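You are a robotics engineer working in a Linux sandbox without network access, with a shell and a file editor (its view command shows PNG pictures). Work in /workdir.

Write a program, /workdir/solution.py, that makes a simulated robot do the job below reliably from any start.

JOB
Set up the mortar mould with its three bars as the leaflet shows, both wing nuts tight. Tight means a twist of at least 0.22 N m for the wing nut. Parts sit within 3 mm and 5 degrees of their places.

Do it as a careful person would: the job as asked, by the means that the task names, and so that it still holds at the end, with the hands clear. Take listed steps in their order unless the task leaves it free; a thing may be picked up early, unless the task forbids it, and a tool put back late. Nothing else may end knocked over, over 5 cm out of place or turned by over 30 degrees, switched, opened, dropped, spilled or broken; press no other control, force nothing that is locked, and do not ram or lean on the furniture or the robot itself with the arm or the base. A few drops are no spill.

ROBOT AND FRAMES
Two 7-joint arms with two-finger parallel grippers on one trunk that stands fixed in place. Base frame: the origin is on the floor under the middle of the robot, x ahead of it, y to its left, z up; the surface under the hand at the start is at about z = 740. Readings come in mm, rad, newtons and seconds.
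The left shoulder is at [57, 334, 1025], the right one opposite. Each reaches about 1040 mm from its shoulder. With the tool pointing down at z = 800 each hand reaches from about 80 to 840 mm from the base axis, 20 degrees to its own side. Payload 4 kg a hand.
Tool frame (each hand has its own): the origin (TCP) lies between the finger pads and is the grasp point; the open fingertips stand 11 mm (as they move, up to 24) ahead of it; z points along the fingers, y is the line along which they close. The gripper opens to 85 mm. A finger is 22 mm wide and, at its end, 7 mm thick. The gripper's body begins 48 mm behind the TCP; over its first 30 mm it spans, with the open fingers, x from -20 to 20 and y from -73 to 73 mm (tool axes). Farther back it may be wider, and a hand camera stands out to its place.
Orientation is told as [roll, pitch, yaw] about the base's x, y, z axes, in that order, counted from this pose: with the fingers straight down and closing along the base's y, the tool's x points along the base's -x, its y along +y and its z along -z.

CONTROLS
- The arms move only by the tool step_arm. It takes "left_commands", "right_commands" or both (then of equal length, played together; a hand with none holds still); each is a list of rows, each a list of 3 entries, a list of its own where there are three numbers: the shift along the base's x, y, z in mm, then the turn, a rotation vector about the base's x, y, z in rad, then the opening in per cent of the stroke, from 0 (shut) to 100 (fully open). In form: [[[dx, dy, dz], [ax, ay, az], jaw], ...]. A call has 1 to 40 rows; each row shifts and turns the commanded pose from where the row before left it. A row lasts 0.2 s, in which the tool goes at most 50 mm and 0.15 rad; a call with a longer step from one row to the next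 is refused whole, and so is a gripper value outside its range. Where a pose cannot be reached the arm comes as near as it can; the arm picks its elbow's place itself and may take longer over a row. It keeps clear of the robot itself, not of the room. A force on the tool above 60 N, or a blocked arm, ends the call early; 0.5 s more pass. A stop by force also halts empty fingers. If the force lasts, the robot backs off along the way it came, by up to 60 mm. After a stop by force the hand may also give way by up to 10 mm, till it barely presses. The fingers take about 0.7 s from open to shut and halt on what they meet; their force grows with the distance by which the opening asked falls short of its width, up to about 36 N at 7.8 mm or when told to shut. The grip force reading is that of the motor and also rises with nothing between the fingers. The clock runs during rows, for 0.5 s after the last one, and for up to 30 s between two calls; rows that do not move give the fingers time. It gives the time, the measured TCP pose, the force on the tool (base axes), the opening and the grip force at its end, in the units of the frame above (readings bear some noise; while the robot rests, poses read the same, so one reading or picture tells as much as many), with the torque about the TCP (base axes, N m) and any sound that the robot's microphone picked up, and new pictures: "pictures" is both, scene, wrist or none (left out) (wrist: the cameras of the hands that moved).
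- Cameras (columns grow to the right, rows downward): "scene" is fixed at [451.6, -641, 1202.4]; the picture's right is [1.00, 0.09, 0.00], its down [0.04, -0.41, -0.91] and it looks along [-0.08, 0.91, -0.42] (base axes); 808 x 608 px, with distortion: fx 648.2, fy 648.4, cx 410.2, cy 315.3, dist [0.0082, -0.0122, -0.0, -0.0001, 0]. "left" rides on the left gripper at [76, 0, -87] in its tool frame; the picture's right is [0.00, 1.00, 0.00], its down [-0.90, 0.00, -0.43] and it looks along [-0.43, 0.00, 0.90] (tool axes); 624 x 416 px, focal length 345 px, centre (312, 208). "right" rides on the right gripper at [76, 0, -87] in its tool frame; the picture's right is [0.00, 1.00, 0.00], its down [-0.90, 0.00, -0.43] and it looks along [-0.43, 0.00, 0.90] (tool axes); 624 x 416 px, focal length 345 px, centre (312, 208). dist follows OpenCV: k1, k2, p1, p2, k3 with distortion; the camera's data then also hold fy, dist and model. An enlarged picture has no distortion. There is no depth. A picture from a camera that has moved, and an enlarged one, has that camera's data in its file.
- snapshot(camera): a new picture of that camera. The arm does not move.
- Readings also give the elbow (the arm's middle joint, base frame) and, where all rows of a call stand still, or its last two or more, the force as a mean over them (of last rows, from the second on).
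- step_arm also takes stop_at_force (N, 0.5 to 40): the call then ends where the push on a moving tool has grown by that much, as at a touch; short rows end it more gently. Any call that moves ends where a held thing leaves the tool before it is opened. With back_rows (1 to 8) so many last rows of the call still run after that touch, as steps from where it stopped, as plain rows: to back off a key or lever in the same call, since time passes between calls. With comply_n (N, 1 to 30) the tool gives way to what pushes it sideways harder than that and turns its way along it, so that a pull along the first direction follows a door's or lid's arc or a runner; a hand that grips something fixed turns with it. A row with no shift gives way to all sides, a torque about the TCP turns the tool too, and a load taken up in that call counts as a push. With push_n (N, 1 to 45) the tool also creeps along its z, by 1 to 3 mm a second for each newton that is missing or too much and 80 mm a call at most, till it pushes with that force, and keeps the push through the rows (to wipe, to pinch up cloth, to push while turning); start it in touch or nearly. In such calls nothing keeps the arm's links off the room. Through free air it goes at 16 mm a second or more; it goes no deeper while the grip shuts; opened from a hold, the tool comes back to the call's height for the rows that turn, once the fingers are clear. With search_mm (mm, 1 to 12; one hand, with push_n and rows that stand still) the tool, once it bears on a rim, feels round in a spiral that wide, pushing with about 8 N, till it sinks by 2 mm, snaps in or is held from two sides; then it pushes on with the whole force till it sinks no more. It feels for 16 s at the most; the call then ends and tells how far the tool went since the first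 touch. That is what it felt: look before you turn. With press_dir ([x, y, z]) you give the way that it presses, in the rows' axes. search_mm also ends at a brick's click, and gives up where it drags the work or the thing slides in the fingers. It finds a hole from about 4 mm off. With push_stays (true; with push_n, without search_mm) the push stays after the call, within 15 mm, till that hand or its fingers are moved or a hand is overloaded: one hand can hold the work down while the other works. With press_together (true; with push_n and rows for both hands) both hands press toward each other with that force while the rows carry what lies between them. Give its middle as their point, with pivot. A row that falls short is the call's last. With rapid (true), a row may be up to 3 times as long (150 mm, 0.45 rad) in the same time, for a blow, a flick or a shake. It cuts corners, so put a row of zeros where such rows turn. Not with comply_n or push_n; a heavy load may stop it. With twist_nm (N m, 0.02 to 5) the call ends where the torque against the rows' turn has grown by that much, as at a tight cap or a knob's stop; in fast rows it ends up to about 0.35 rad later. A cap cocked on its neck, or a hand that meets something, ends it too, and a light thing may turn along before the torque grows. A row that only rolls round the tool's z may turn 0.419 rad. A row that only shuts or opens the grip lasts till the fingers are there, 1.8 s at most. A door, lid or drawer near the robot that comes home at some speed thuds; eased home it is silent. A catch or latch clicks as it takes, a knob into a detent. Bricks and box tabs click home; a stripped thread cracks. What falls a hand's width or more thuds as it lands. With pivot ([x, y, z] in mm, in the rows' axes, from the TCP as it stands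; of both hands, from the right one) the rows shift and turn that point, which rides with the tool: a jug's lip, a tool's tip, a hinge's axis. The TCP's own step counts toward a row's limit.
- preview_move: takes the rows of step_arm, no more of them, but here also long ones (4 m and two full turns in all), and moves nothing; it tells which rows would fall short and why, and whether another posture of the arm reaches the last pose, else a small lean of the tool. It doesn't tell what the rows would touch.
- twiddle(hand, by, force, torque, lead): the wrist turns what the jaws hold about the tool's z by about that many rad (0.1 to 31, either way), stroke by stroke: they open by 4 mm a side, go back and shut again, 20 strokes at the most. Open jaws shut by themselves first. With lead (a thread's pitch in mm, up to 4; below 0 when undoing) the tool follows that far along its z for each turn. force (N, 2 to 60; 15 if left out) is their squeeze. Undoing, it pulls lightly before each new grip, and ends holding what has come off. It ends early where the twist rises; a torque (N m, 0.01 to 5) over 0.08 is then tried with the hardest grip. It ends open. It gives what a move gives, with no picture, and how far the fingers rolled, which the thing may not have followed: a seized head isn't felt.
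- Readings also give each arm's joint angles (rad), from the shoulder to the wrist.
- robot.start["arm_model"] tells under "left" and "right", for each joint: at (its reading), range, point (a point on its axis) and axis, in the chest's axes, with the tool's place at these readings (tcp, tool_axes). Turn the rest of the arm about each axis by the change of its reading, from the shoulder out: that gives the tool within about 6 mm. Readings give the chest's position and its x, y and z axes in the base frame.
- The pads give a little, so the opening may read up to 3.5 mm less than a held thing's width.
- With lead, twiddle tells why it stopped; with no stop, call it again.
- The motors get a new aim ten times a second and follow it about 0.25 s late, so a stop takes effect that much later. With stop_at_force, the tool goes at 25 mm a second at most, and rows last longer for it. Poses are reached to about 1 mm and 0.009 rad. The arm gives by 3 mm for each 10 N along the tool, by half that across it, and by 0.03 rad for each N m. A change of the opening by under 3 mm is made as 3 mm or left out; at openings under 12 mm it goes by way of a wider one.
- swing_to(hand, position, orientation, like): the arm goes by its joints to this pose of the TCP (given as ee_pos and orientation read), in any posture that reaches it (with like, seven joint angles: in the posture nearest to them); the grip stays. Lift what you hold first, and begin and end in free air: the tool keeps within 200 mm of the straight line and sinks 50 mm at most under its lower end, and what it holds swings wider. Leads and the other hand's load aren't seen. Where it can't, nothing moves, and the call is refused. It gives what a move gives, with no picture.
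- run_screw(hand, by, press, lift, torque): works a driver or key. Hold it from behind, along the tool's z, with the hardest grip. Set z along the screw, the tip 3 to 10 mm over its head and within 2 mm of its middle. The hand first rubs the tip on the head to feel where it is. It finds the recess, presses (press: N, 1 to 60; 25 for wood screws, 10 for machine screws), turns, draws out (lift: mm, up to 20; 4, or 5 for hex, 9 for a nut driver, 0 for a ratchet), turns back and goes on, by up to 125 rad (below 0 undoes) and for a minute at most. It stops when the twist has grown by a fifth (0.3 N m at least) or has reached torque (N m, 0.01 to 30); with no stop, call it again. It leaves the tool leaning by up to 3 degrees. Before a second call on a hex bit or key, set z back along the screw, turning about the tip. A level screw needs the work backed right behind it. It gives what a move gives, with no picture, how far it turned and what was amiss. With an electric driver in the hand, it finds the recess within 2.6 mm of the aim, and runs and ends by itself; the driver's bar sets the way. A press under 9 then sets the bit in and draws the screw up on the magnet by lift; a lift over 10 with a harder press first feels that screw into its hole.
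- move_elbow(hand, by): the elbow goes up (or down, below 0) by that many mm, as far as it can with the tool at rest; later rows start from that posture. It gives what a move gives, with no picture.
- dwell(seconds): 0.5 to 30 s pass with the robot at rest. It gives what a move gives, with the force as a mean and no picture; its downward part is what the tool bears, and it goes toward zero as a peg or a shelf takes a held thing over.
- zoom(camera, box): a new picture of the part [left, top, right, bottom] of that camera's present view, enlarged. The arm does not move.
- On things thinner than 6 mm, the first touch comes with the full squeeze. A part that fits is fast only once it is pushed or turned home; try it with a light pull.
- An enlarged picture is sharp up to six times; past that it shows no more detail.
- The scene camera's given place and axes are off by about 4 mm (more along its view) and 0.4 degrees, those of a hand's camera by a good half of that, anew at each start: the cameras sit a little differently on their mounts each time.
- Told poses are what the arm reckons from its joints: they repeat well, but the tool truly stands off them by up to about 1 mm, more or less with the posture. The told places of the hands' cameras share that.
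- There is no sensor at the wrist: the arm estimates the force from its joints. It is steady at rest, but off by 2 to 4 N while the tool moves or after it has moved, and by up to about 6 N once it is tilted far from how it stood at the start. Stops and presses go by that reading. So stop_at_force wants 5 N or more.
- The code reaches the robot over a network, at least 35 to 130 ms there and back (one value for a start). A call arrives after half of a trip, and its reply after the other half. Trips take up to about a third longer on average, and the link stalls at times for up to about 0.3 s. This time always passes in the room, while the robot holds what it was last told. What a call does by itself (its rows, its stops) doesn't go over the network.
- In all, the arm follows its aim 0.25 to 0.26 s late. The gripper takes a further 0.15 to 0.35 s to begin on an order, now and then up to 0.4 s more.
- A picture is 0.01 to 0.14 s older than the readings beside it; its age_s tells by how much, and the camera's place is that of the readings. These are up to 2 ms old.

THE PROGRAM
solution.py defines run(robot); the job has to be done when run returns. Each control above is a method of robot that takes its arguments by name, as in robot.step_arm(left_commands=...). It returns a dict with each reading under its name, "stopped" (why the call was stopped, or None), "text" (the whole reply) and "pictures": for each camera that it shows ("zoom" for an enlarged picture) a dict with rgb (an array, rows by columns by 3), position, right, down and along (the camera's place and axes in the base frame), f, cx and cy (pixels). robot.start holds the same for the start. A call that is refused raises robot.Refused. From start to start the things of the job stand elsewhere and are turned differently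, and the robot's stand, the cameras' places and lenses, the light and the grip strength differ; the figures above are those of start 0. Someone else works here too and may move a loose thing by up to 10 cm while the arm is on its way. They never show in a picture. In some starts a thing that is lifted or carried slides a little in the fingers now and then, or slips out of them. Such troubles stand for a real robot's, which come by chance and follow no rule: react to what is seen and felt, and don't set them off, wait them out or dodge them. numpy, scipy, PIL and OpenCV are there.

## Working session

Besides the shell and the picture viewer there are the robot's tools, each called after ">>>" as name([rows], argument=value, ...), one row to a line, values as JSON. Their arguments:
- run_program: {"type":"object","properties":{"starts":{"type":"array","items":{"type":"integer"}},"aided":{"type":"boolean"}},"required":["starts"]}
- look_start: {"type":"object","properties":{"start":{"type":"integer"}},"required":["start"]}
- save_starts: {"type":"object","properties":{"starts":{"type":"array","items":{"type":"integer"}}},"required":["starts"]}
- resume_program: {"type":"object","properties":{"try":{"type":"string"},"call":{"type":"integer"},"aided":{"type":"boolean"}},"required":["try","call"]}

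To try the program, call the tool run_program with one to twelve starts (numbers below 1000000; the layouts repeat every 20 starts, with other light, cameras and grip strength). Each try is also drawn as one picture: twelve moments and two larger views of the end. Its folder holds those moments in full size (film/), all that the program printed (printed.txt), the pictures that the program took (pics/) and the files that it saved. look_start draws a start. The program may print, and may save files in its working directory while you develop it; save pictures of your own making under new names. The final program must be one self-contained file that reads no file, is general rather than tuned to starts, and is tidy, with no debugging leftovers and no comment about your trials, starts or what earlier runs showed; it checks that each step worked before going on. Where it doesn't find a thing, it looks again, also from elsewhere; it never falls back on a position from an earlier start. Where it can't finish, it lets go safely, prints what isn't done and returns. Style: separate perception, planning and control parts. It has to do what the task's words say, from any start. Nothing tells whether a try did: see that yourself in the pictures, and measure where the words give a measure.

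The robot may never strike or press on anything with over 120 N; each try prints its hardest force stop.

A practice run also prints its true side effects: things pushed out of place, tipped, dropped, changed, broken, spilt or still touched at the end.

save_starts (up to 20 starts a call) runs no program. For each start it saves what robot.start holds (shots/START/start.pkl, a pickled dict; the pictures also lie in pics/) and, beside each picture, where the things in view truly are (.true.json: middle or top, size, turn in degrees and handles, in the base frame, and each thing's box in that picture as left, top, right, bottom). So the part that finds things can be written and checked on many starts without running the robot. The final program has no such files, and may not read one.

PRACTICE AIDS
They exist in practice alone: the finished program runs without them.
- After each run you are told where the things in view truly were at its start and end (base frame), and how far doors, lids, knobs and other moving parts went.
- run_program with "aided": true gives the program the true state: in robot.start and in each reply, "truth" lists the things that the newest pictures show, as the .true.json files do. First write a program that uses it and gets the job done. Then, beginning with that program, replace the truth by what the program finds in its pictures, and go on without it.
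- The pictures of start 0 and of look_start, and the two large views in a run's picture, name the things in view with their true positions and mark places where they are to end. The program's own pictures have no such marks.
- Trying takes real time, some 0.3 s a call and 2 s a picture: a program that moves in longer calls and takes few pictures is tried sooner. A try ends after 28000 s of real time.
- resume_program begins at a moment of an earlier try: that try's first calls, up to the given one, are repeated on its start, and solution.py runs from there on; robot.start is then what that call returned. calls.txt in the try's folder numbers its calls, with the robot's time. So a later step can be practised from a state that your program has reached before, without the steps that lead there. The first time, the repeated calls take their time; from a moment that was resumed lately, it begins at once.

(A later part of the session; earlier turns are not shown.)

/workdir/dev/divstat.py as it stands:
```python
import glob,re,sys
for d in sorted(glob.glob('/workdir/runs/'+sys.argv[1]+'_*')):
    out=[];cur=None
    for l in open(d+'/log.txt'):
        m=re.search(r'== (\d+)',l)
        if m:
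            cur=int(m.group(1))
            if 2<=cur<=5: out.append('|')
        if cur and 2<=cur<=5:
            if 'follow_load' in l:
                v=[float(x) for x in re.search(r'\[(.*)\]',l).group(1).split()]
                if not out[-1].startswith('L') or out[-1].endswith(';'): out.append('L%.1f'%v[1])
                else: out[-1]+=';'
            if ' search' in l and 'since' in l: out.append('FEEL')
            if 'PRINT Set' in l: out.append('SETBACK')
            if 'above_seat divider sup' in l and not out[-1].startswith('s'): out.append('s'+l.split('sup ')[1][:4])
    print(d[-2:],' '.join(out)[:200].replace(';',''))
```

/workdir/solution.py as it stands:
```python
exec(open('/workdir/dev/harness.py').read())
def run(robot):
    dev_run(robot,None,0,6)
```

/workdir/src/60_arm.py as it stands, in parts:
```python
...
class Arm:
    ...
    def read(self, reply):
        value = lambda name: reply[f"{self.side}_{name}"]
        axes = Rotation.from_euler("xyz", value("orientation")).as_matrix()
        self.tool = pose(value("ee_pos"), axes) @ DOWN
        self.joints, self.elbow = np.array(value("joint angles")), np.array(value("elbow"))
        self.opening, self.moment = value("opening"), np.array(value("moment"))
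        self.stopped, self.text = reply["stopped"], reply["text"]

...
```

>>> run_program(starts=[37,34,30,27,23,39])

```text
start 37: the program ran to its end; ended at 378 s after 179 calls; force stops 0; side effects: none; picture: runs/044_start37/film.png
truly, at the start (base frame, mm): mould base middle [631.0, 156.0, 788.0], turned 178.0 degrees; grooved wall middle [425.0, 495.0, 760.0], turned -92.0 degrees; grooved wall middle [479.0, 360.0, 760.0], turned -95.0 degrees; brass divider middle [580.0, 27.0, 766.0], turned -90.0 degrees; brass divider middle [581.0, -17.0, 766.0], turned -90.0 degrees; brass divider middle [581.0, -61.0, 766.0], turned -90.0 degrees; brass divider middle [581.0, -105.0, 766.0], turned -90.0 degrees; red hopper frame middle [705.0, 463.0, 748.0], turned -79.0 degrees; blue bar guide middle [401.0, 86.0, 746.0], turned -96.0 degrees; black collared bar middle [693.0, -55.0, 788.0], turned -113.0 degrees; yellow collared bar middle [672.0, -105.0, 788.0], turned -113.0 degrees; black collared bar middle [715.0, -4.0, 788.0], turned -113.0 degrees; wing nut middle [460.0, 62.0, 748.0], turned 171.0 degrees; wing nut middle [450.0, -162.0, 748.0], turned 21.0 degrees; divider holder middle [581.0, -39.0, 749.0], turned -90.0 degrees; bar holder middle [693.0, -55.0, 756.0], turned -113.0 degrees
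truly, at the end (base frame, mm): mould base middle [631.0, 156.0, 788.0], turned 178.0 degrees; grooved wall middle [632.0, 182.0, 772.0], turned 178.0 degrees; grooved wall middle [630.0, 130.0, 772.0], turned -2.0 degrees; brass divider middle [655.0, 156.0, 772.0], turned -2.0 degrees; brass divider middle [703.0, 154.0, 772.0], turned -2.0 degrees; brass divider middle [607.0, 157.0, 772.0], turned -2.0 degrees; brass divider middle [559.0, 159.0, 772.0], turned -2.0 degrees; red hopper frame middle [705.0, 463.0, 748.0], turned -79.0 degrees; blue bar guide middle [401.0, 86.0, 746.0], turned -96.0 degrees; black collared bar middle [693.0, -55.0, 788.0], turned -113.0 degrees; yellow collared bar middle [672.0, -105.0, 788.0], turned -113.0 degrees; black collared bar middle [715.0, -4.0, 788.0], turned -113.0 degrees; wing nut middle [460.0, 62.0, 748.0], turned 171.0 degrees; wing nut middle [450.0, -162.0, 748.0], turned 21.0 degrees
The mould is set up.

start 34: the program ran to its end; ended at 401 s after 193 calls; force stops 0; side effects: none; picture: runs/044_start34/film.png
truly, at the start (base frame, mm): mould base middle [504.0, 8.0, 788.0], turned 3.0 degrees; grooved wall middle [462.0, 277.0, 760.0], turned -102.0 degrees; grooved wall middle [534.0, 315.0, 760.0], turned 96.0 degrees; brass divider middle [442.0, -149.0, 766.0], turned -79.0 degrees; brass divider middle [451.0, -192.0, 766.0], turned -79.0 degrees; brass divider middle [459.0, -236.0, 766.0], turned -79.0 degrees; brass divider middle [467.0, -279.0, 766.0], turned -79.0 degrees; red hopper frame middle [661.0, 284.0, 748.0], turned -93.0 degrees; blue bar guide middle [361.0, 389.0, 746.0], turned -97.0 degrees; black collared bar middle [636.0, -156.0, 788.0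], turned -76.0 degrees; yellow collared bar middle [650.0, -210.0, 788.0], turned -76.0 degrees; black collared bar middle [623.0, -103.0, 788.0], turned -76.0 degrees; wing nut middle [348.0, -161.0, 748.0], turned -110.0 degrees; wing nut middle [654.0, -346.0, 748.0], turned -80.0 degrees; divider holder middle [455.0, -214.0, 749.0], turned -79.0 degrees; bar holder middle [636.0, -156.0, 756.0], turned -76.0 degrees
truly, at the end (base frame, mm): mould base middle [504.0, 8.0, 788.0], turned 3.0 degrees; grooved wall middle [506.0, -18.0, 772.0], turned 3.0 degrees; grooved wall middle [503.0, 34.0, 772.0], turned -177.0 degrees; brass divider middle [432.0, 5.0, 772.0], turned -177.0 degrees; brass divider middle [576.0, 12.0, 772.0], turned -177.0 degrees; brass divider middle [528.0, 9.0, 772.0], turned -177.0 degrees; brass divider middle [480.0, 7.0, 772.0], turned -177.0 degrees; red hopper frame middle [661.0, 284.0, 748.0], turned -93.0 degrees; blue bar guide middle [361.0, 389.0, 746.0], turned -97.0 degrees; black collared bar middle [636.0, -156.0, 788.0], turned -76.0 degrees; yellow collared bar middle [650.0, -210.0, 788.0], turned -76.0 degrees; black collared bar middle [623.0, -103.0, 788.0], turned -76.0 degrees; wing nut middle [348.0, -161.0, 748.0], turned -110.0 degrees; wing nut middle [654.0, -346.0, 748.0], turned -80.0 degrees; divider holder middle [455.0, -214.0, 749.0], turned -79.0 degrees
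The mould is set up.

start 30: the program ran to its end; ended at 368 s after 185 calls; force stops 0; side effects: none; picture: runs/044_start30/film.png
truly, at the start (base frame, mm): mould base middle [495.0, 144.0, 788.0], turned 175.0 degrees; grooved wall middle [494.0, 256.0, 760.0], turned -6.0 degrees; grooved wall middle [452.0, 418.0, 760.0], turned 84.0 degrees; brass divider middle [496.0, -169.0, 766.0], turned -98.0 degrees; brass divider middle [491.0, -212.0, 766.0], turned -98.0 degrees; brass divider middle [485.0, -256.0, 766.0], turned -98.0 degrees; brass divider middle [479.0, -300.0, 766.0], turned -98.0 degrees; red hopper frame middle [586.0, 446.0, 748.0], turned -116.0 degrees; blue bar guide middle [323.0, 250.0, 746.0], turned 94.0 degrees; black collared bar middle [601.0, -82.0, 788.0], turned -70.0 degrees; yellow collared bar middle [620.0, -134.0, 788.0], turned -70.0 degrees; black collared bar middle [582.0, -30.0, 788.0], turned -70.0 degrees; wing nut middle [472.0, -93.0, 748.0], turned 86.0 degrees; wing nut middle [670.0, 149.0, 748.0], turned -114.0 degrees; divider holder middle [488.0, -234.0, 749.0], turned -98.0 degrees; bar holder middle [601.0, -82.0, 756.0], turned -70.0 degrees
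truly, at the end (base frame, mm): mould base middle [495.0, 144.0, 788.0], turned 175.0 degrees; grooved wall middle [493.0, 118.0, 772.0], turned -5.0 degrees; grooved wall middle [497.0, 170.0, 772.0], turned 175.0 degrees; brass divider middle [567.0, 138.0, 772.0], turned -5.0 degrees; brass divider middle [471.0, 146.0, 772.0], turned -5.0 degrees; brass divider middle [423.0, 151.0, 772.0], turned -5.0 degrees; brass divider middle [519.0, 141.0, 772.0], turned 175.0 degrees; red hopper frame middle [586.0, 446.0, 748.0], turned -116.0 degrees; blue bar guide middle [323.0, 250.0, 746.0], turned 94.0 degrees; black collared bar middle [601.0, -82.0, 788.0], turned -70.0 degrees; yellow collared bar middle [620.0, -134.0, 788.0], turned -70.0 degrees; black collared bar middle [582.0, -30.0, 788.0], turned -70.0 degrees; wing nut middle [472.0, -93.0, 748.0], turned 86.0 degrees; wing nut middle [670.0, 149.0, 748.0], turned -114.0 degrees; divider holder middle [488.0, -234.0, 749.0], turned -98.0 degrees
The mould is set up.

start 27: the program ran to its end; ended at 392 s after 176 calls; force stops 0; side effects: none; picture: runs/044_start27/film.png
truly, at the start (base frame, mm): mould base middle [453.0, 48.0, 788.0], turned 177.0 degrees; grooved wall middle [671.0, 489.0, 760.0], turned 172.0 degrees; grooved wall middle [512.0, 390.0, 760.0], turned -94.0 degrees; brass divider middle [382.0, -84.0, 766.0], turned -69.0 degrees; brass divider middle [397.0, -125.0, 766.0], turned -69.0 degrees; brass divider middle [413.0, -166.0, 766.0], turned -69.0 degrees; brass divider middle [429.0, -207.0, 766.0], turned -69.0 degrees; red hopper frame middle [616.0, 323.0, 748.0], turned -93.0 degrees; blue bar guide middle [440.0, 246.0, 746.0],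 turned 106.0 degrees; black collared bar middle [566.0, -121.0, 788.0], turned -76.0 degrees; yellow collared bar middle [579.0, -175.0, 788.0], turned -76.0 degrees; black collared bar middle [553.0, -68.0, 788.0], turned -76.0 degrees; wing nut middle [620.0, -240.0, 748.0], turned 73.0 degrees; wing nut middle [622.0, 6.0, 748.0], turned 26.0 degrees; divider holder middle [405.0, -145.0, 749.0], turned -69.0 degrees; bar holder middle [566.0, -121.0, 756.0], turned -76.0 degrees
truly, at the end (base frame, mm): mould base middle [453.0, 48.0, 788.0], turned 177.0 degrees; grooved wall middle [452.0, 22.0, 772.0], turned -3.0 degrees; grooved wall middle [454.0, 74.0, 772.0], turned 177.0 degrees; brass divider middle [525.0, 44.0, 772.0], turned -3.0 degrees; brass divider middle [477.0, 47.0, 772.0], turned -3.0 degrees; brass divider middle [429.0, 49.0, 772.0], turned -2.0 degrees; brass divider middle [381.0, 51.0, 772.0], turned -2.0 degrees; red hopper frame middle [616.0, 323.0, 748.0], turned -93.0 degrees; blue bar guide middle [440.0, 246.0, 746.0], turned 106.0 degrees; black collared bar middle [566.0, -121.0, 788.0], turned -76.0 degrees; yellow collared bar middle [579.0, -175.0, 788.0], turned -76.0 degrees; black collared bar middle [553.0, -68.0, 788.0], turned -76.0 degrees; wing nut middle [620.0, -240.0, 748.0], turned 73.0 degrees; wing nut middle [622.0, 6.0, 748.0], turned 26.0 degrees; steel thumb nut middle [615.0, -505.0, 747.0], turned -90.0 degrees; divider holder middle [405.0, -145.0, 749.0], turned -69.0 degrees
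The mould is set up.

start 23: the program ran to its end; ended at 385 s after 182 calls; force stops 0; side effects: none; picture: runs/044_start23/film.png
truly, at the start (base frame, mm): mould base middle [500.0, 177.0, 788.0], turned -74.0 degrees; grooved wall middle [388.0, 91.0, 760.0], turned 93.0 degrees; grooved wall middle [634.0, 410.0, 760.0], turned 38.0 degrees; brass divider middle [480.0, -83.0, 766.0], turned -90.0 degrees; brass divider middle [480.0, -127.0, 766.0], turned -90.0 degrees; brass divider middle [481.0, -171.0, 766.0], turned -90.0 degrees; brass divider middle [481.0, -215.0, 766.0], turned -90.0 degrees; red hopper frame middle [659.0, 163.0, 748.0], turned -85.0 degrees; blue bar guide middle [567.0, -241.0, 746.0], turned 83.0 degrees; black collared bar middle [675.0, -216.0, 788.0], turned -108.0 degrees; yellow collared bar middle [658.0, -268.0, 788.0], turned -108.0 degrees; black collared bar middle [691.0, -164.0, 788.0], turned -108.0 degrees; wing nut middle [828.0, -190.0, 748.0], turned -118.0 degrees; wing nut middle [688.0, -15.0, 748.0], turned -146.0 degrees; divider holder middle [481.0, -149.0, 749.0], turned -90.0 degrees; bar holder middle [675.0, -216.0, 756.0], turned -108.0 degrees
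truly, at the end (base frame, mm): mould base middle [500.0, 177.0, 788.0], turned -74.0 degrees; grooved wall middle [526.0, 185.0, 772.0], turned 106.0 degrees; grooved wall middle [475.0, 170.0, 772.0], turned -74.0 degrees; brass divider middle [508.0, 154.0, 772.0], turned -74.0 degrees; brass divider middle [521.0, 109.0, 772.0], turned -74.0 degrees; brass divider middle [494.0, 200.0, 772.0], turned -74.0 degrees; brass divider middle [480.0, 247.0, 772.0], turned 106.0 degrees; red hopper frame middle [659.0, 163.0, 748.0], turned -85.0 degrees; blue bar guide middle [567.0, -241.0, 746.0], turned 83.0 degrees; black collared bar middle [675.0, -216.0, 788.0], turned -108.0 degrees; yellow collared bar middle [658.0, -268.0, 788.0], turned -108.0 degrees; black collared bar middle [691.0, -164.0, 788.0], turned -108.0 degrees; wing nut middle [828.0, -190.0, 748.0], turned -118.0 degrees; wing nut middle [688.0, -15.0, 748.0], turned -146.0 degrees; divider holder middle [480.0, -149.0, 749.0], turned -90.0 degrees
The mould is set up.

start 39: the program ran to its end; ended at 421 s after 207 calls; force stops 0; side effects: none; picture: runs/044_start39/film.png
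truly, at the start (base frame, mm): mould base middle [504.0, 95.0, 788.0], turned 78.0 degrees; grooved wall middle [423.0, 358.0, 760.0], turned -68.0 degrees; grooved wall middle [322.0, 286.0, 760.0], turned 77.0 degrees; brass divider middle [360.0, -87.0, 766.0], turned -88.0 degrees; brass divider middle [361.0, -131.0, 766.0], turned -88.0 degrees; brass divider middle [363.0, -175.0, 766.0], turned -88.0 degrees; brass divider middle [365.0, -219.0, 766.0], turned -88.0 degrees; red hopper frame middle [647.0, 430.0, 748.0], turned 38.0 degrees; blue bar guide middle [381.0, 79.0, 746.0], turned -91.0 degrees; black collared bar middle [509.0, -221.0, 788.0], turned -107.0 degrees; yellow collared bar middle [493.0, -274.0, 788.0], turned -107.0 degrees; black collared bar middle [525.0, -168.0, 788.0], turned -107.0 degrees; wing nut middle [607.0, -243.0, 748.0], turned -116.0 degrees; wing nut middle [418.0, -302.0, 748.0], turned -105.0 degrees; bar holder middle [509.0, -221.0, 756.0], turned -107.0 degrees; divider holder middle [362.0, -153.0, 749.0], turned -88.0 degrees
truly, at the end (base frame, mm): mould base middle [504.0, 95.0, 788.0], turned 78.0 degrees; grooved wall middle [478.0, 100.0, 772.0], turned -102.0 degrees; grooved wall middle [529.0, 90.0, 772.0], turned 78.0 degrees; brass divider middle [499.0, 71.0, 772.0], turned 78.0 degrees; brass divider middle [509.0, 118.0, 772.0], turned -102.0 degrees; brass divider middle [489.0, 25.0, 772.0], turned -102.0 degrees; brass divider middle [519.0, 166.0, 772.0], turned -102.0 degrees; red hopper frame middle [647.0, 430.0, 748.0], turned 38.0 degrees; blue bar guide middle [381.0, 79.0, 746.0], turned -91.0 degrees; black collared bar middle [509.0, -221.0, 788.0], turned -107.0 degrees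; yellow collared bar middle [493.0, -274.0, 788.0], turned -107.0 degrees; black collared bar middle [525.0, -168.0, 788.0], turned -107.0 degrees; wing nut middle [607.0, -243.0, 748.0], turned -116.0 degrees; wing nut middle [418.0, -302.0, 748.0], turned -105.0 degrees; bar holder middle [509.0, -221.0, 756.0], turned -107.0 degrees; divider holder middle [362.0, -153.0, 749.0], turned -88.0 degrees
Setback with a divider in its grooves: the left arm stopped: the divider slipped out.
The mould is set up.
```

```bash
cd /workdir; python3 dev/divstat.py 044
```

```text
23 | L0.3 L-0.0 s0.86 | L0.4 L0.3 s0.87 | L-0.1 L0.3 FEEL s0.91 | L-0.9 L-0.4 s0.79
27 | L1.2 L0.1 s0.78 | L0.4 L0.3 s0.84 | L0.8 L0.1 s0.81 | L0.3 L0.1 s0.81
30 | L0.1 L0.1 s0.83 | L1.0 L0.0 s0.86 | L0.7 L0.1 s0.87 | L0.9 L0.1 s0.75
34 | L1.6 L0.2 s0.82 | L1.3 L0.1 s0.82 | L1.4 L0.1 s0.84 | L1.8 L0.1 s0.83
37 | L0.4 L-0.1 s0.82 | L0.2 L0.1 s0.84 | L-3.0 L3.7 s0.84 | L-1.8 L2.5 s0.92
39 | L0.5 L-0.1 FEEL s0.89 | SETBACK L2.0 L-0.4 s0.89 | L2.0 L-0.4 s0.90 | L0.9 L0.0 s0.89
```

```bash
cd /workdir && ./build && wc -l solution.py && cp solution.py good_045.py && python3 -c "import ast;ast.parse(open('solution.py').read())" && ls runs | tail -5 && df -h /workdir | tail -1
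```

```text
2220 solution.py
2220 solution.py
044_start27
044_start30
044_start34
044_start37
044_start39
/dev/vda        252G   13G   69G  16% /
```

>>> run_program(starts=[40,41,42,43,44,45,46,47,48,49], aided=false)

```text
start 40: the program ran to its end; ended at 1445 s after 659 calls; force stops 0; side effects: none; picture: runs/045_start40/film.png
truly, at the start (base frame, mm): mould base middle [516.0, 251.0, 788.0], turned -84.0 degrees; grooved wall middle [373.0, 548.0, 760.0], turned -71.0 degrees; grooved wall middle [444.0, 571.0, 760.0], turned -94.0 degrees; brass divider middle [323.0, 109.0, 766.0], turned -89.0 degrees; brass divider middle [324.0, 65.0, 766.0], turned -89.0 degrees; brass divider middle [324.0, 21.0, 766.0], turned -89.0 degrees; brass divider middle [325.0, -23.0, 766.0], turned -89.0 degrees; red hopper frame middle [610.0, 575.0, 748.0], turned -88.0 degrees; blue bar guide middle [419.0, 249.0, 746.0], turned -89.0 degrees; black collared bar middle [595.0, -29.0, 788.0], turned -97.0 degrees; yellow collared bar middle [588.0, -83.0, 788.0], turned -97.0 degrees; black collared bar middle [602.0, 26.0, 788.0], turned -97.0 degrees; wing nut middle [391.0, 83.0, 748.0], turned 108.0 degrees; wing nut middle [370.0, -115.0, 748.0], turned -126.0 degrees; divider holder middle [324.0, 43.0, 749.0], turned -89.0 degrees; bar holder middle [595.0, -29.0, 756.0], turned -97.0 degrees
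truly, at the end (base frame, mm): mould base middle [516.0, 251.0, 788.0], turned -84.0 degrees; grooved wall middle [542.0, 253.0, 772.0], turned 96.0 degrees; grooved wall middle [490.0, 248.0, 772.0], turned -84.0 degrees; brass divider middle [509.0, 322.0, 772.0], turned -84.0 degrees; brass divider middle [514.0, 275.0, 772.0], turned -85.0 degrees; brass divider middle [519.0, 227.0, 772.0], turned -84.0 degrees; brass divider middle [522.0, 179.0, 772.0], turned -84.0 degrees; red hopper frame middle [516.0, 251.0, 800.0], turned -85.0 degrees; blue bar guide middle [516.0, 251.0, 814.0], turned -85.0 degrees; black collared bar middle [512.0, 298.0, 804.0], turned -86.0 degrees; yellow collared bar middle [516.0, 251.0, 804.0], turned 39.0 degrees; black collared bar middle [520.0, 203.0, 804.0], turned -156.0 degrees; wing nut middle [506.0, 360.0, 830.0], turned 33.0 degrees; wing nut middle [527.0, 141.0, 830.0], turned 81.0 degrees
Setback with the black bar in its hole: the left arm stopped: the black bar slipped out.
The mould is set up.

start 41: the program ran to its end; ended at 1457 s after 693 calls; force stops 0; side effects: none; picture: runs/045_start41/film.png
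truly, at the start (base frame, mm): mould base middle [537.0, 61.0, 788.0], turned -90.0 degrees; grooved wall middle [449.0, 318.0, 760.0], turned -29.0 degrees; grooved wall middle [337.0, 364.0, 760.0], turned 92.0 degrees; brass divider middle [395.0, -122.0, 766.0], turned -75.0 degrees; brass divider middle [406.0, -165.0, 766.0], turned -75.0 degrees; brass divider middle [418.0, -207.0, 766.0], turned -75.0 degrees; brass divider middle [429.0, -250.0, 766.0], turned -75.0 degrees; red hopper frame middle [609.0, 395.0, 748.0], turned -105.0 degrees; blue bar guide middle [384.0, 98.0, 746.0], turned -104.0 degrees; black collared bar middle [546.0, -182.0, 788.0], turned -60.0 degrees; yellow collared bar middle [573.0, -229.0, 788.0], turned -60.0 degrees; black collared bar middle [518.0, -134.0, 788.0], turned -60.0 degrees; wing nut middle [472.0, -331.0, 748.0], turned -96.0 degrees; wing nut middle [319.0, -84.0, 748.0], turned -120.0 degrees; divider holder middle [412.0, -186.0, 749.0], turned -75.0 degrees; bar holder middle [546.0, -182.0, 756.0], turned -60.0 degrees
truly, at the end (base frame, mm): mould base middle [537.0, 60.0, 788.0], turned -90.0 degrees; grooved wall middle [511.0, 60.0, 772.0], turned -90.0 degrees; grooved wall middle [563.0, 60.0, 772.0], turned 90.0 degrees; brass divider middle [538.0, 37.0, 772.0], turned -90.0 degrees; brass divider middle [536.0, -12.0, 772.0], turned -90.0 degrees; brass divider middle [538.0, 84.0, 772.0], turned -90.0 degrees; brass divider middle [537.0, 132.0, 772.0], turned 90.0 degrees; red hopper frame middle [538.0, 60.0, 800.0], turned -90.0 degrees; blue bar guide middle [537.0, 60.0, 814.0], turned -90.0 degrees; black collared bar middle [537.0, 12.0, 805.0], turned -90.0 degrees; yellow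 collared bar middle [537.0, 60.0, 804.0], turned 120.0 degrees; black collared bar middle [537.0, 108.0, 804.0], turned -91.0 degrees; wing nut middle [537.0, 170.0, 830.0], turned -160.0 degrees; wing nut middle [537.0, -50.0, 832.0], turned 87.0 degrees; divider holder middle [412.0, -186.0, 749.0], turned -75.0 degrees; steel thumb nut middle [615.0, -555.0, 747.0], turned -90.0 degrees
Setback with a wall on its pins: the left arm stopped: the wall slipped out.
Setback with a wing nut on its stud: the left arm stopped: the wing nut slipped out.
The mould is set up.

start 42: the program ran to its end; ended at 1344 s after 626 calls; force stops 0; side effects: none; picture: runs/045_start42/film.png
truly, at the start (base frame, mm): mould base middle [501.0, 158.0, 788.0], turned -119.0 degrees; grooved wall middle [318.0, 484.0, 760.0], turned -83.0 degrees; grooved wall middle [389.0, 418.0, 760.0], turned 85.0 degrees; brass divider middle [359.0, -34.0, 766.0], turned -61.0 degrees; brass divider middle [380.0, -73.0, 766.0], turned -61.0 degrees; brass divider middle [401.0, -111.0, 766.0], turned -61.0 degrees; brass divider middle [422.0, -150.0, 766.0], turned -61.0 degrees; red hopper frame middle [486.0, 459.0, 748.0], turned -105.0 degrees; blue bar guide middle [283.0, 174.0, 746.0], turned -74.0 degrees; black collared bar middle [566.0, -136.0, 788.0], turned -86.0 degrees; yellow collared bar middle [570.0, -191.0, 788.0], turned -86.0 degrees; black collared bar middle [562.0, -82.0, 788.0], turned -86.0 degrees; wing nut middle [511.0, -265.0, 748.0], turned 17.0 degrees; wing nut middle [307.0, -226.0, 748.0], turned 109.0 degrees; bar holder middle [566.0, -136.0, 756.0], turned -86.0 degrees; divider holder middle [390.0, -92.0, 749.0],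 turned -61.0 degrees
truly, at the end (base frame, mm): mould base middle [501.0, 159.0, 788.0], turned -119.0 degrees; grooved wall middle [523.0, 146.0, 772.0], turned 61.0 degrees; grooved wall middle [478.0, 171.0, 772.0], turned -119.0 degrees; brass divider middle [535.0, 222.0, 772.0], turned -119.0 degrees; brass divider middle [489.0, 138.0, 772.0], turned -119.0 degrees; brass divider middle [466.0, 96.0, 772.0], turned -119.0 degrees; brass divider middle [513.0, 180.0, 772.0], turned -119.0 degrees; red hopper frame middle [500.0, 159.0, 800.0], turned -119.0 degrees; blue bar guide middle [500.0, 159.0, 814.0], turned -119.0 degrees; black collared bar middle [477.0, 117.0, 804.0], turned 89.0 degrees; yellow collared bar middle [500.0, 159.0, 804.0], turned 59.0 degrees; black collared bar middle [523.0, 201.0, 804.0], turned -120.0 degrees; wing nut middle [447.0, 63.0, 830.0], turned 90.0 degrees; wing nut middle [554.0, 255.0, 830.0], turned 1.0 degrees
The mould is set up.

start 43: the program ran to its end; ended at 1494 s after 668 calls; force stops 0; side effects: none; picture: runs/045_start43/film.png
truly, at the start (base frame, mm): mould base middle [500.0, 177.0, 788.0], turned -74.0 degrees; grooved wall middle [388.0, 91.0, 760.0], turned 93.0 degrees; grooved wall middle [634.0, 410.0, 760.0], turned 38.0 degrees; brass divider middle [480.0, -83.0, 766.0], turned -90.0 degrees; brass divider middle [480.0, -127.0, 766.0], turned -90.0 degrees; brass divider middle [481.0, -171.0, 766.0], turned -90.0 degrees; brass divider middle [481.0, -215.0, 766.0], turned -90.0 degrees; red hopper frame middle [659.0, 163.0, 748.0], turned -85.0 degrees; blue bar guide middle [567.0, -241.0, 746.0], turned 83.0 degrees; black collared bar middle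 [675.0, -216.0, 788.0], turned -108.0 degrees; yellow collared bar middle [658.0, -268.0, 788.0], turned -108.0 degrees; black collared bar middle [691.0, -164.0, 788.0], turned -108.0 degrees; wing nut middle [828.0, -190.0, 748.0], turned -118.0 degrees; wing nut middle [688.0, -15.0, 748.0], turned -146.0 degrees; divider holder middle [481.0, -149.0, 749.0], turned -90.0 degrees; bar holder middle [675.0, -216.0, 756.0], turned -108.0 degrees
truly, at the end (base frame, mm): mould base middle [500.0, 177.0, 788.0], turned -74.0 degrees; grooved wall middle [526.0, 184.0, 772.0], turned 106.0 degrees; grooved wall middle [475.0, 170.0, 772.0], turned -74.0 degrees; brass divider middle [508.0, 154.0, 772.0], turned -74.0 degrees; brass divider middle [520.0, 108.0, 772.0], turned -74.0 degrees; brass divider middle [494.0, 200.0, 772.0], turned -74.0 degrees; red hopper frame middle [500.0, 177.0, 800.0], turned -74.0 degrees; blue bar guide middle [500.0, 176.0, 814.0], turned -74.0 degrees; black collared bar middle [514.0, 130.0, 804.0], turned -49.0 degrees; yellow collared bar middle [500.0, 176.0, 804.0], turned -16.0 degrees; black collared bar middle [487.0, 223.0, 804.0], turned -134.0 degrees; wing nut middle [470.0, 283.0, 830.0], turned 43.0 degrees; wing nut middle [531.0, 71.0, 830.0], turned 103.0 degrees; divider holder middle [481.0, -149.0, 749.0], turned -90.0 degrees
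The mould is set up.

start 44: the program ran to its end; ended at 1432 s after 672 calls; force stops 0; side effects: none; picture: runs/045_start44/film.png
truly, at the start (base frame, mm): mould base middle [577.0, 178.0, 788.0], turned -63.0 degrees; grooved wall middle [421.0, 542.0, 760.0], turned 64.0 degrees; grooved wall middle [503.0, 437.0, 760.0], turned -98.0 degrees; brass divider middle [381.0, 30.0, 766.0], turned -87.0 degrees; brass divider middle [383.0, -14.0, 766.0], turned -87.0 degrees; brass divider middle [384.0, -58.0, 766.0], turned -87.0 degrees; brass divider middle [386.0, -102.0, 766.0], turned -87.0 degrees; red hopper frame middle [644.0, 520.0, 748.0], turned -92.0 degrees; blue bar guide middle [437.0, 304.0, 746.0], turned -90.0 degrees; black collared bar middle [674.0, -63.0, 788.0], turned -98.0 degrees; yellow collared bar middle [666.0, -118.0, 788.0], turned -98.0 degrees; black collared bar middle [681.0, -9.0, 788.0], turned -98.0 degrees; wing nut middle [667.0, -228.0, 748.0], turned -25.0 degrees; wing nut middle [531.0, -26.0, 748.0], turned 81.0 degrees; divider holder middle [384.0, -36.0, 749.0], turned -87.0 degrees; bar holder middle [674.0, -63.0, 756.0], turned -98.0 degrees
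truly, at the end (base frame, mm): mould base middle [576.0, 178.0, 788.0], turned -63.0 degrees; grooved wall middle [600.0, 190.0, 772.0], turned 117.0 degrees; grooved wall middle [553.0, 166.0, 772.0], turned -63.0 degrees; brass divider middle [544.0, 242.0, 772.0], turned -63.0 degrees; brass divider middle [566.0, 199.0, 772.0], turned -63.0 degrees; brass divider middle [609.0, 114.0, 772.0], turned -63.0 degrees; brass divider middle [587.0, 156.0, 772.0], turned -63.0 degrees; red hopper frame middle [576.0, 178.0, 800.0], turned -63.0 degrees; blue bar guide middle [576.0, 178.0, 814.0], turned -63.0 degrees; black collared bar middle [554.0, 221.0, 804.0], turned -35.0 degrees; yellow collared bar middle [575.0, 178.0, 804.0], turned -63.0 degrees; black collared bar middle [598.0, 135.0, 804.0], turned -36.0 degrees; wing nut middle [626.0, 80.0, 830.0], turned 117.0 degrees; wing nut middle [527.0, 276.0, 830.0], turned 48.0 degrees
The mould is set up.

start 45: the program ran to its end; ended at 1223 s after 598 calls; force stops 0; side effects: none; picture: runs/045_start45/film.png
truly, at the start (base frame, mm): mould base middle [518.0, 193.0, 788.0], turned 86.0 degrees; grooved wall middle [375.0, 190.0, 760.0], turned -94.0 degrees; grooved wall middle [417.0, 455.0, 760.0], turned -89.0 degrees; brass divider middle [451.0, -1.0, 766.0], turned -89.0 degrees; brass divider middle [452.0, -45.0, 766.0], turned -89.0 degrees; brass divider middle [452.0, -89.0, 766.0], turned -89.0 degrees; brass divider middle [453.0, -133.0, 766.0], turned -89.0 degrees; red hopper frame middle [518.0, 467.0, 748.0], turned 104.0 degrees; blue bar guide middle [317.0, 359.0, 746.0], turned 94.0 degrees; black collared bar middle [545.0, -39.0, 788.0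], turned -105.0 degrees; yellow collared bar middle [530.0, -92.0, 788.0], turned -105.0 degrees; black collared bar middle [560.0, 14.0, 788.0], turned -105.0 degrees; wing nut middle [279.0, -218.0, 748.0], turned -94.0 degrees; wing nut middle [370.0, 13.0, 748.0], turned -53.0 degrees; divider holder middle [452.0, -67.0, 749.0], turned -89.0 degrees; bar holder middle [545.0, -39.0, 756.0], turned -105.0 degrees
truly, at the end (base frame, mm): mould base middle [518.0, 193.0, 788.0], turned 85.0 degrees; grooved wall middle [492.0, 195.0, 772.0], turned -94.0 degrees; grooved wall middle [544.0, 191.0, 772.0], turned 85.0 degrees; brass divider middle [516.0, 169.0, 772.0], turned -95.0 degrees; brass divider middle [512.0, 121.0, 772.0], turned -95.0 degrees; brass divider middle [520.0, 217.0, 772.0], turned -95.0 degrees; brass divider middle [524.0, 265.0, 772.0], turned -95.0 degrees; red hopper frame middle [518.0, 193.0, 800.0], turned 85.0 degrees; blue bar guide middle [518.0, 193.0, 814.0], turned 85.0 degrees; black collared bar middle [514.0, 145.0, 804.0], turned -94.0 degrees; yellow collared bar middle [518.0, 193.0, 804.0], turned -95.0 degrees; black collared bar middle [522.0, 241.0, 804.0], turned -94.0 degrees; wing nut middle [510.0, 83.0, 830.0], turned 116.0 degrees; wing nut middle [527.0, 303.0, 830.0], turned 26.0 degrees
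The mould is set up.

start 46: the program ran to its end; ended at 1407 s after 658 calls; force stops 0; side effects: none; picture: runs/045_start46/film.png
truly, at the start (base frame, mm): mould base middle [548.0, 31.0, 788.0], turned -88.0 degrees; grooved wall middle [380.0, 110.0, 760.0], turned 62.0 degrees; grooved wall middle [475.0, 412.0, 760.0], turned 94.0 degrees; brass divider middle [429.0, -210.0, 766.0], turned -109.0 degrees; brass divider middle [415.0, -251.0, 766.0], turned -109.0 degrees; brass divider middle [400.0, -293.0, 766.0], turned -109.0 degrees; brass divider middle [386.0, -334.0, 766.0], turned -109.0 degrees; red hopper frame middle [605.0, 354.0, 748.0], turned -91.0 degrees; blue bar guide middle [465.0, -10.0, 746.0], turned -90.0 degrees; black collared bar middle [594.0, -220.0, 788.0], turned -104.0 degrees; yellow collared bar middle [581.0, -274.0, 788.0], turned -104.0 degrees; black collared bar middle [607.0, -167.0, 788.0], turned -104.0 degrees; wing nut middle [669.0, -208.0, 748.0], turned -98.0 degrees; wing nut middle [655.0, 9.0, 748.0], turned 36.0 degrees; leaflet middle [805.0, -10.0, 873.0], turned -93.0 degrees; divider holder middle [407.0, -272.0, 749.0], turned -109.0 degrees
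truly, at the end (base frame, mm): mould base middle [548.0, 30.0, 788.0], turned -88.0 degrees; grooved wall middle [522.0, 29.0, 772.0], turned -88.0 degrees; grooved wall middle [574.0, 32.0, 772.0], turned 92.0 degrees; brass divider middle [552.0, -41.0, 772.0], turned -88.0 degrees; brass divider middle [550.0, 6.0, 772.0], turned -88.0 degrees; brass divider middle [547.0, 55.0, 772.0], turned 92.0 degrees; brass divider middle [545.0, 102.0, 772.0], turned 92.0 degrees; red hopper frame middle [548.0, 30.0, 800.0], turned -88.0 degrees; blue bar guide middle [548.0, 30.0, 814.0], turned -88.0 degrees; black collared bar middle [549.0, -17.0, 804.0], turned -87.0 degrees; yellow collared bar middle [547.0, 31.0, 804.0], turned -87.0 degrees; black collared bar middle [546.0, 79.0, 804.0], turned 114.0 degrees; wing nut middle [544.0, 140.0, 830.0], turned 29.0 degrees; wing nut middle [553.0, -79.0, 830.0], turned 89.0 degrees; divider holder middle [407.0, -272.0, 749.0], turned -109.0 degrees
The mould is set up.

start 47: the program ran to its end; ended at 1402 s after 631 calls; force stops 0; side effects: none; picture: runs/045_start47/film.png
truly, at the start (base frame, mm): mould base middle [453.0, 48.0, 788.0], turned 177.0 degrees; grooved wall middle [671.0, 489.0, 760.0], turned 172.0 degrees; grooved wall middle [512.0, 390.0, 760.0], turned -94.0 degrees; brass divider middle [382.0, -84.0, 766.0], turned -69.0 degrees; brass divider middle [397.0, -125.0, 766.0], turned -69.0 degrees; brass divider middle [413.0, -166.0, 766.0], turned -69.0 degrees; brass divider middle [429.0, -207.0, 766.0], turned -69.0 degrees; red hopper frame middle [616.0, 323.0, 748.0], turned -93.0 degrees; blue bar guide middle [440.0, 246.0, 746.0], turned 106.0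 degrees; black collared bar middle [566.0, -121.0, 788.0], turned -76.0 degrees; yellow collared bar middle [579.0, -175.0, 788.0], turned -76.0 degrees; black collared bar middle [553.0, -68.0, 788.0], turned -76.0 degrees; wing nut middle [620.0, -240.0, 748.0], turned 73.0 degrees; wing nut middle [622.0, 6.0, 748.0], turned 26.0 degrees; steel thumb nut middle [615.0, -505.0, 747.0], turned -90.0 degrees; divider holder middle [405.0, -145.0, 749.0], turned -69.0 degrees
truly, at the end (base frame, mm): mould base middle [453.0, 48.0, 788.0], turned 177.0 degrees; grooved wall middle [452.0, 22.0, 772.0], turned -3.0 degrees; grooved wall middle [454.0, 74.0, 772.0], turned 177.0 degrees; brass divider middle [429.0, 49.0, 772.0], turned -3.0 degrees; brass divider middle [477.0, 47.0, 772.0], turned -3.0 degrees; brass divider middle [381.0, 52.0, 772.0], turned -2.0 degrees; red hopper frame middle [453.0, 47.0, 800.0], turned -3.0 degrees; blue bar guide middle [453.0, 48.0, 814.0], turned 177.0 degrees; black collared bar middle [405.0, 50.0, 804.0], turned 90.0 degrees; yellow collared bar middle [453.0, 47.0, 804.0], turned 87.0 degrees; black collared bar middle [501.0, 45.0, 804.0], turned 58.0 degrees; wing nut middle [343.0, 53.0, 830.0], turned 118.0 degrees; wing nut middle [563.0, 42.0, 830.0], turned 143.0 degrees; divider holder middle [405.0, -145.0, 749.0], turned -69.0 degrees
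The mould is set up.

start 48: the program ran to its end; ended at 1416 s after 648 calls; force stops 0; side effects: none; picture: runs/045_start48/film.png
truly, at the start (base frame, mm): mould base middle [623.0, 96.0, 788.0], turned -71.0 degrees; grooved wall middle [421.0, 417.0, 760.0], turned 95.0 degrees; grooved wall middle [468.0, 322.0, 760.0], turned -96.0 degrees; brass divider middle [427.0, -117.0, 766.0], turned -82.0 degrees; brass divider middle [434.0, -160.0, 766.0], turned -82.0 degrees; brass divider middle [440.0, -204.0, 766.0], turned -82.0 degrees; brass divider middle [446.0, -247.0, 766.0], turned -82.0 degrees; red hopper frame middle [731.0, 407.0, 748.0], turned -163.0 degrees; blue bar guide middle [438.0, 79.0, 746.0], turned -84.0 degrees; black collared bar middle [655.0, -186.0, 788.0], turned -92.0 degrees; yellow collared bar middle [652.0, -241.0, 788.0], turned -92.0 degrees; black collared bar middle [657.0, -131.0, 788.0], turned -92.0 degrees; wing nut middle [369.0, 113.0, 748.0], turned -133.0 degrees; wing nut middle [519.0, -137.0, 748.0], turned 7.0 degrees; divider holder middle [437.0, -182.0, 749.0], turned -82.0 degrees; leaflet middle [865.0, 105.0, 873.0], turned -82.0 degrees
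truly, at the end (base frame, mm): mould base middle [623.0, 96.0, 788.0], turned -72.0 degrees; grooved wall middle [648.0, 104.0, 772.0], turned 108.0 degrees; grooved wall middle [598.0, 88.0, 772.0], turned -72.0 degrees; brass divider middle [645.0, 27.0, 772.0], turned 108.0 degrees; brass divider middle [631.0, 73.0, 772.0], turned -72.0 degrees; brass divider middle [616.0, 119.0, 772.0], turned -72.0 degrees; brass divider middle [600.0, 164.0, 772.0], turned 108.0 degrees; red hopper frame middle [623.0, 96.0, 800.0], turned 108.0 degrees; blue bar guide middle [623.0, 96.0, 814.0], turned -72.0 degrees; black collared bar middle [608.0, 141.0, 804.0], turned 17.0 degrees; yellow collared bar middle [623.0, 96.0, 804.0], turned -105.0 degrees; black collared bar middle [638.0, 50.0, 804.0], turned -104.0 degrees; wing nut middle [588.0, 200.0, 830.0], turned 39.0 degrees; wing nut middle [658.0, -9.0, 830.0], turned 108.0 degrees; divider holder middle [437.0, -183.0, 749.0], turned -82.0 degrees
The mould is set up.

start 49: the program ran to its end; ended at 1350 s after 627 calls; force stops 0; side effects: none; picture: runs/045_start49/film.png
truly, at the start (base frame, mm): mould base middle [454.0, 136.0, 788.0], turned -116.0 degrees; grooved wall middle [405.0, 391.0, 760.0], turned -97.0 degrees; grooved wall middle [475.0, 432.0, 760.0], turned -94.0 degrees; brass divider middle [326.0, -54.0, 766.0], turned -70.0 degrees; brass divider middle [341.0, -96.0, 766.0], turned -70.0 degrees; brass divider middle [356.0, -137.0, 766.0], turned -70.0 degrees; brass divider middle [371.0, -178.0, 766.0], turned -70.0 degrees; red hopper frame middle [641.0, 488.0, 748.0], turned -163.0 degrees; blue bar guide middle [304.0, 127.0, 746.0], turned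 -88.0 degrees; black collared bar middle [628.0, -65.0, 788.0], turned -83.0 degrees; yellow collared bar middle [635.0, -120.0, 788.0], turned -83.0 degrees; black collared bar middle [621.0, -10.0, 788.0], turned -83.0 degrees; wing nut middle [455.0, -84.0, 748.0], turned 65.0 degrees; wing nut middle [689.0, -194.0, 748.0], turned -40.0 degrees; leaflet middle [805.0, 115.0, 873.0], turned -82.0 degrees; bar holder middle [628.0, -65.0, 756.0], turned -83.0 degrees
truly, at the end (base frame, mm): mould base middle [454.0, 136.0, 788.0], turned -116.0 degrees; grooved wall middle [478.0, 125.0, 772.0], turned 64.0 degrees; grooved wall middle [431.0, 148.0, 772.0], turned -116.0 degrees; brass divider middle [423.0, 71.0, 772.0], turned -116.0 degrees; brass divider middle [465.0, 158.0, 772.0], turned -116.0 degrees; brass divider middle [486.0, 201.0, 772.0], turned -116.0 degrees; brass divider middle [444.0, 114.0, 772.0], turned -116.0 degrees; red hopper frame middle [454.0, 136.0, 800.0], turned -116.0 degrees; blue bar guide middle [454.0, 136.0, 814.0], turned -116.0 degrees; black collared bar middle [433.0, 92.0, 804.0], turned -87.0 degrees; yellow collared bar middle [454.0, 136.0, 804.0], turned -115.0 degrees; black collared bar middle [475.0, 178.0, 804.0], turned -117.0 degrees; wing nut middle [406.0, 37.0, 830.0], turned 63.0 degrees; wing nut middle [502.0, 235.0, 830.0], turned -5.0 degrees; steel thumb nut middle [615.0, -505.0, 747.0], turned -90.0 degrees; divider holder middle [349.0, -116.0, 749.0], turned -70.0 degrees
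Setback with a wall on its pins: the wall is not where it was.
The mould is set up.
```

```bash
cd /workdir && cat runs/045_start41/printed.txt && grep -n -i "twiddle" runs/045_start41/calls.txt | cut -c1-220 | tail -30; cat dev/last.py
```

```text
Setback with a wall on its pins: the left arm stopped: the wall slipped out.
Setback with a wing nut on its stud: the left arm stopped: the wing nut slipped out.
The mould is set up.
import sys,glob
from PIL import Image, ImageDraw
runs=sys.argv[1:]
m=Image.new('RGB',(468*4,312*len(runs)))
for j,r in enumerate(runs):
    fs=sorted(glob.glob(f'/workdir/runs/{r}/pics/*_left.png')+glob.glob(f'/workdir/runs/{r}/pics/*_right.png'),key=lambda f:int(f.split('/')[-1].split('_')[0]))
    for i,f in enumerate([fs[-6],fs[-3],fs[-2],fs[-1]]):
        im=Image.open(f).convert('RGB').resize((468,312),Image.LANCZOS); ImageDraw.Draw(im).text((5,5),r+' '+f.split('/')[-1],fill='yellow')
        m.paste(im,(i*468,j*312))
m.save('/tmp/a.png')
```

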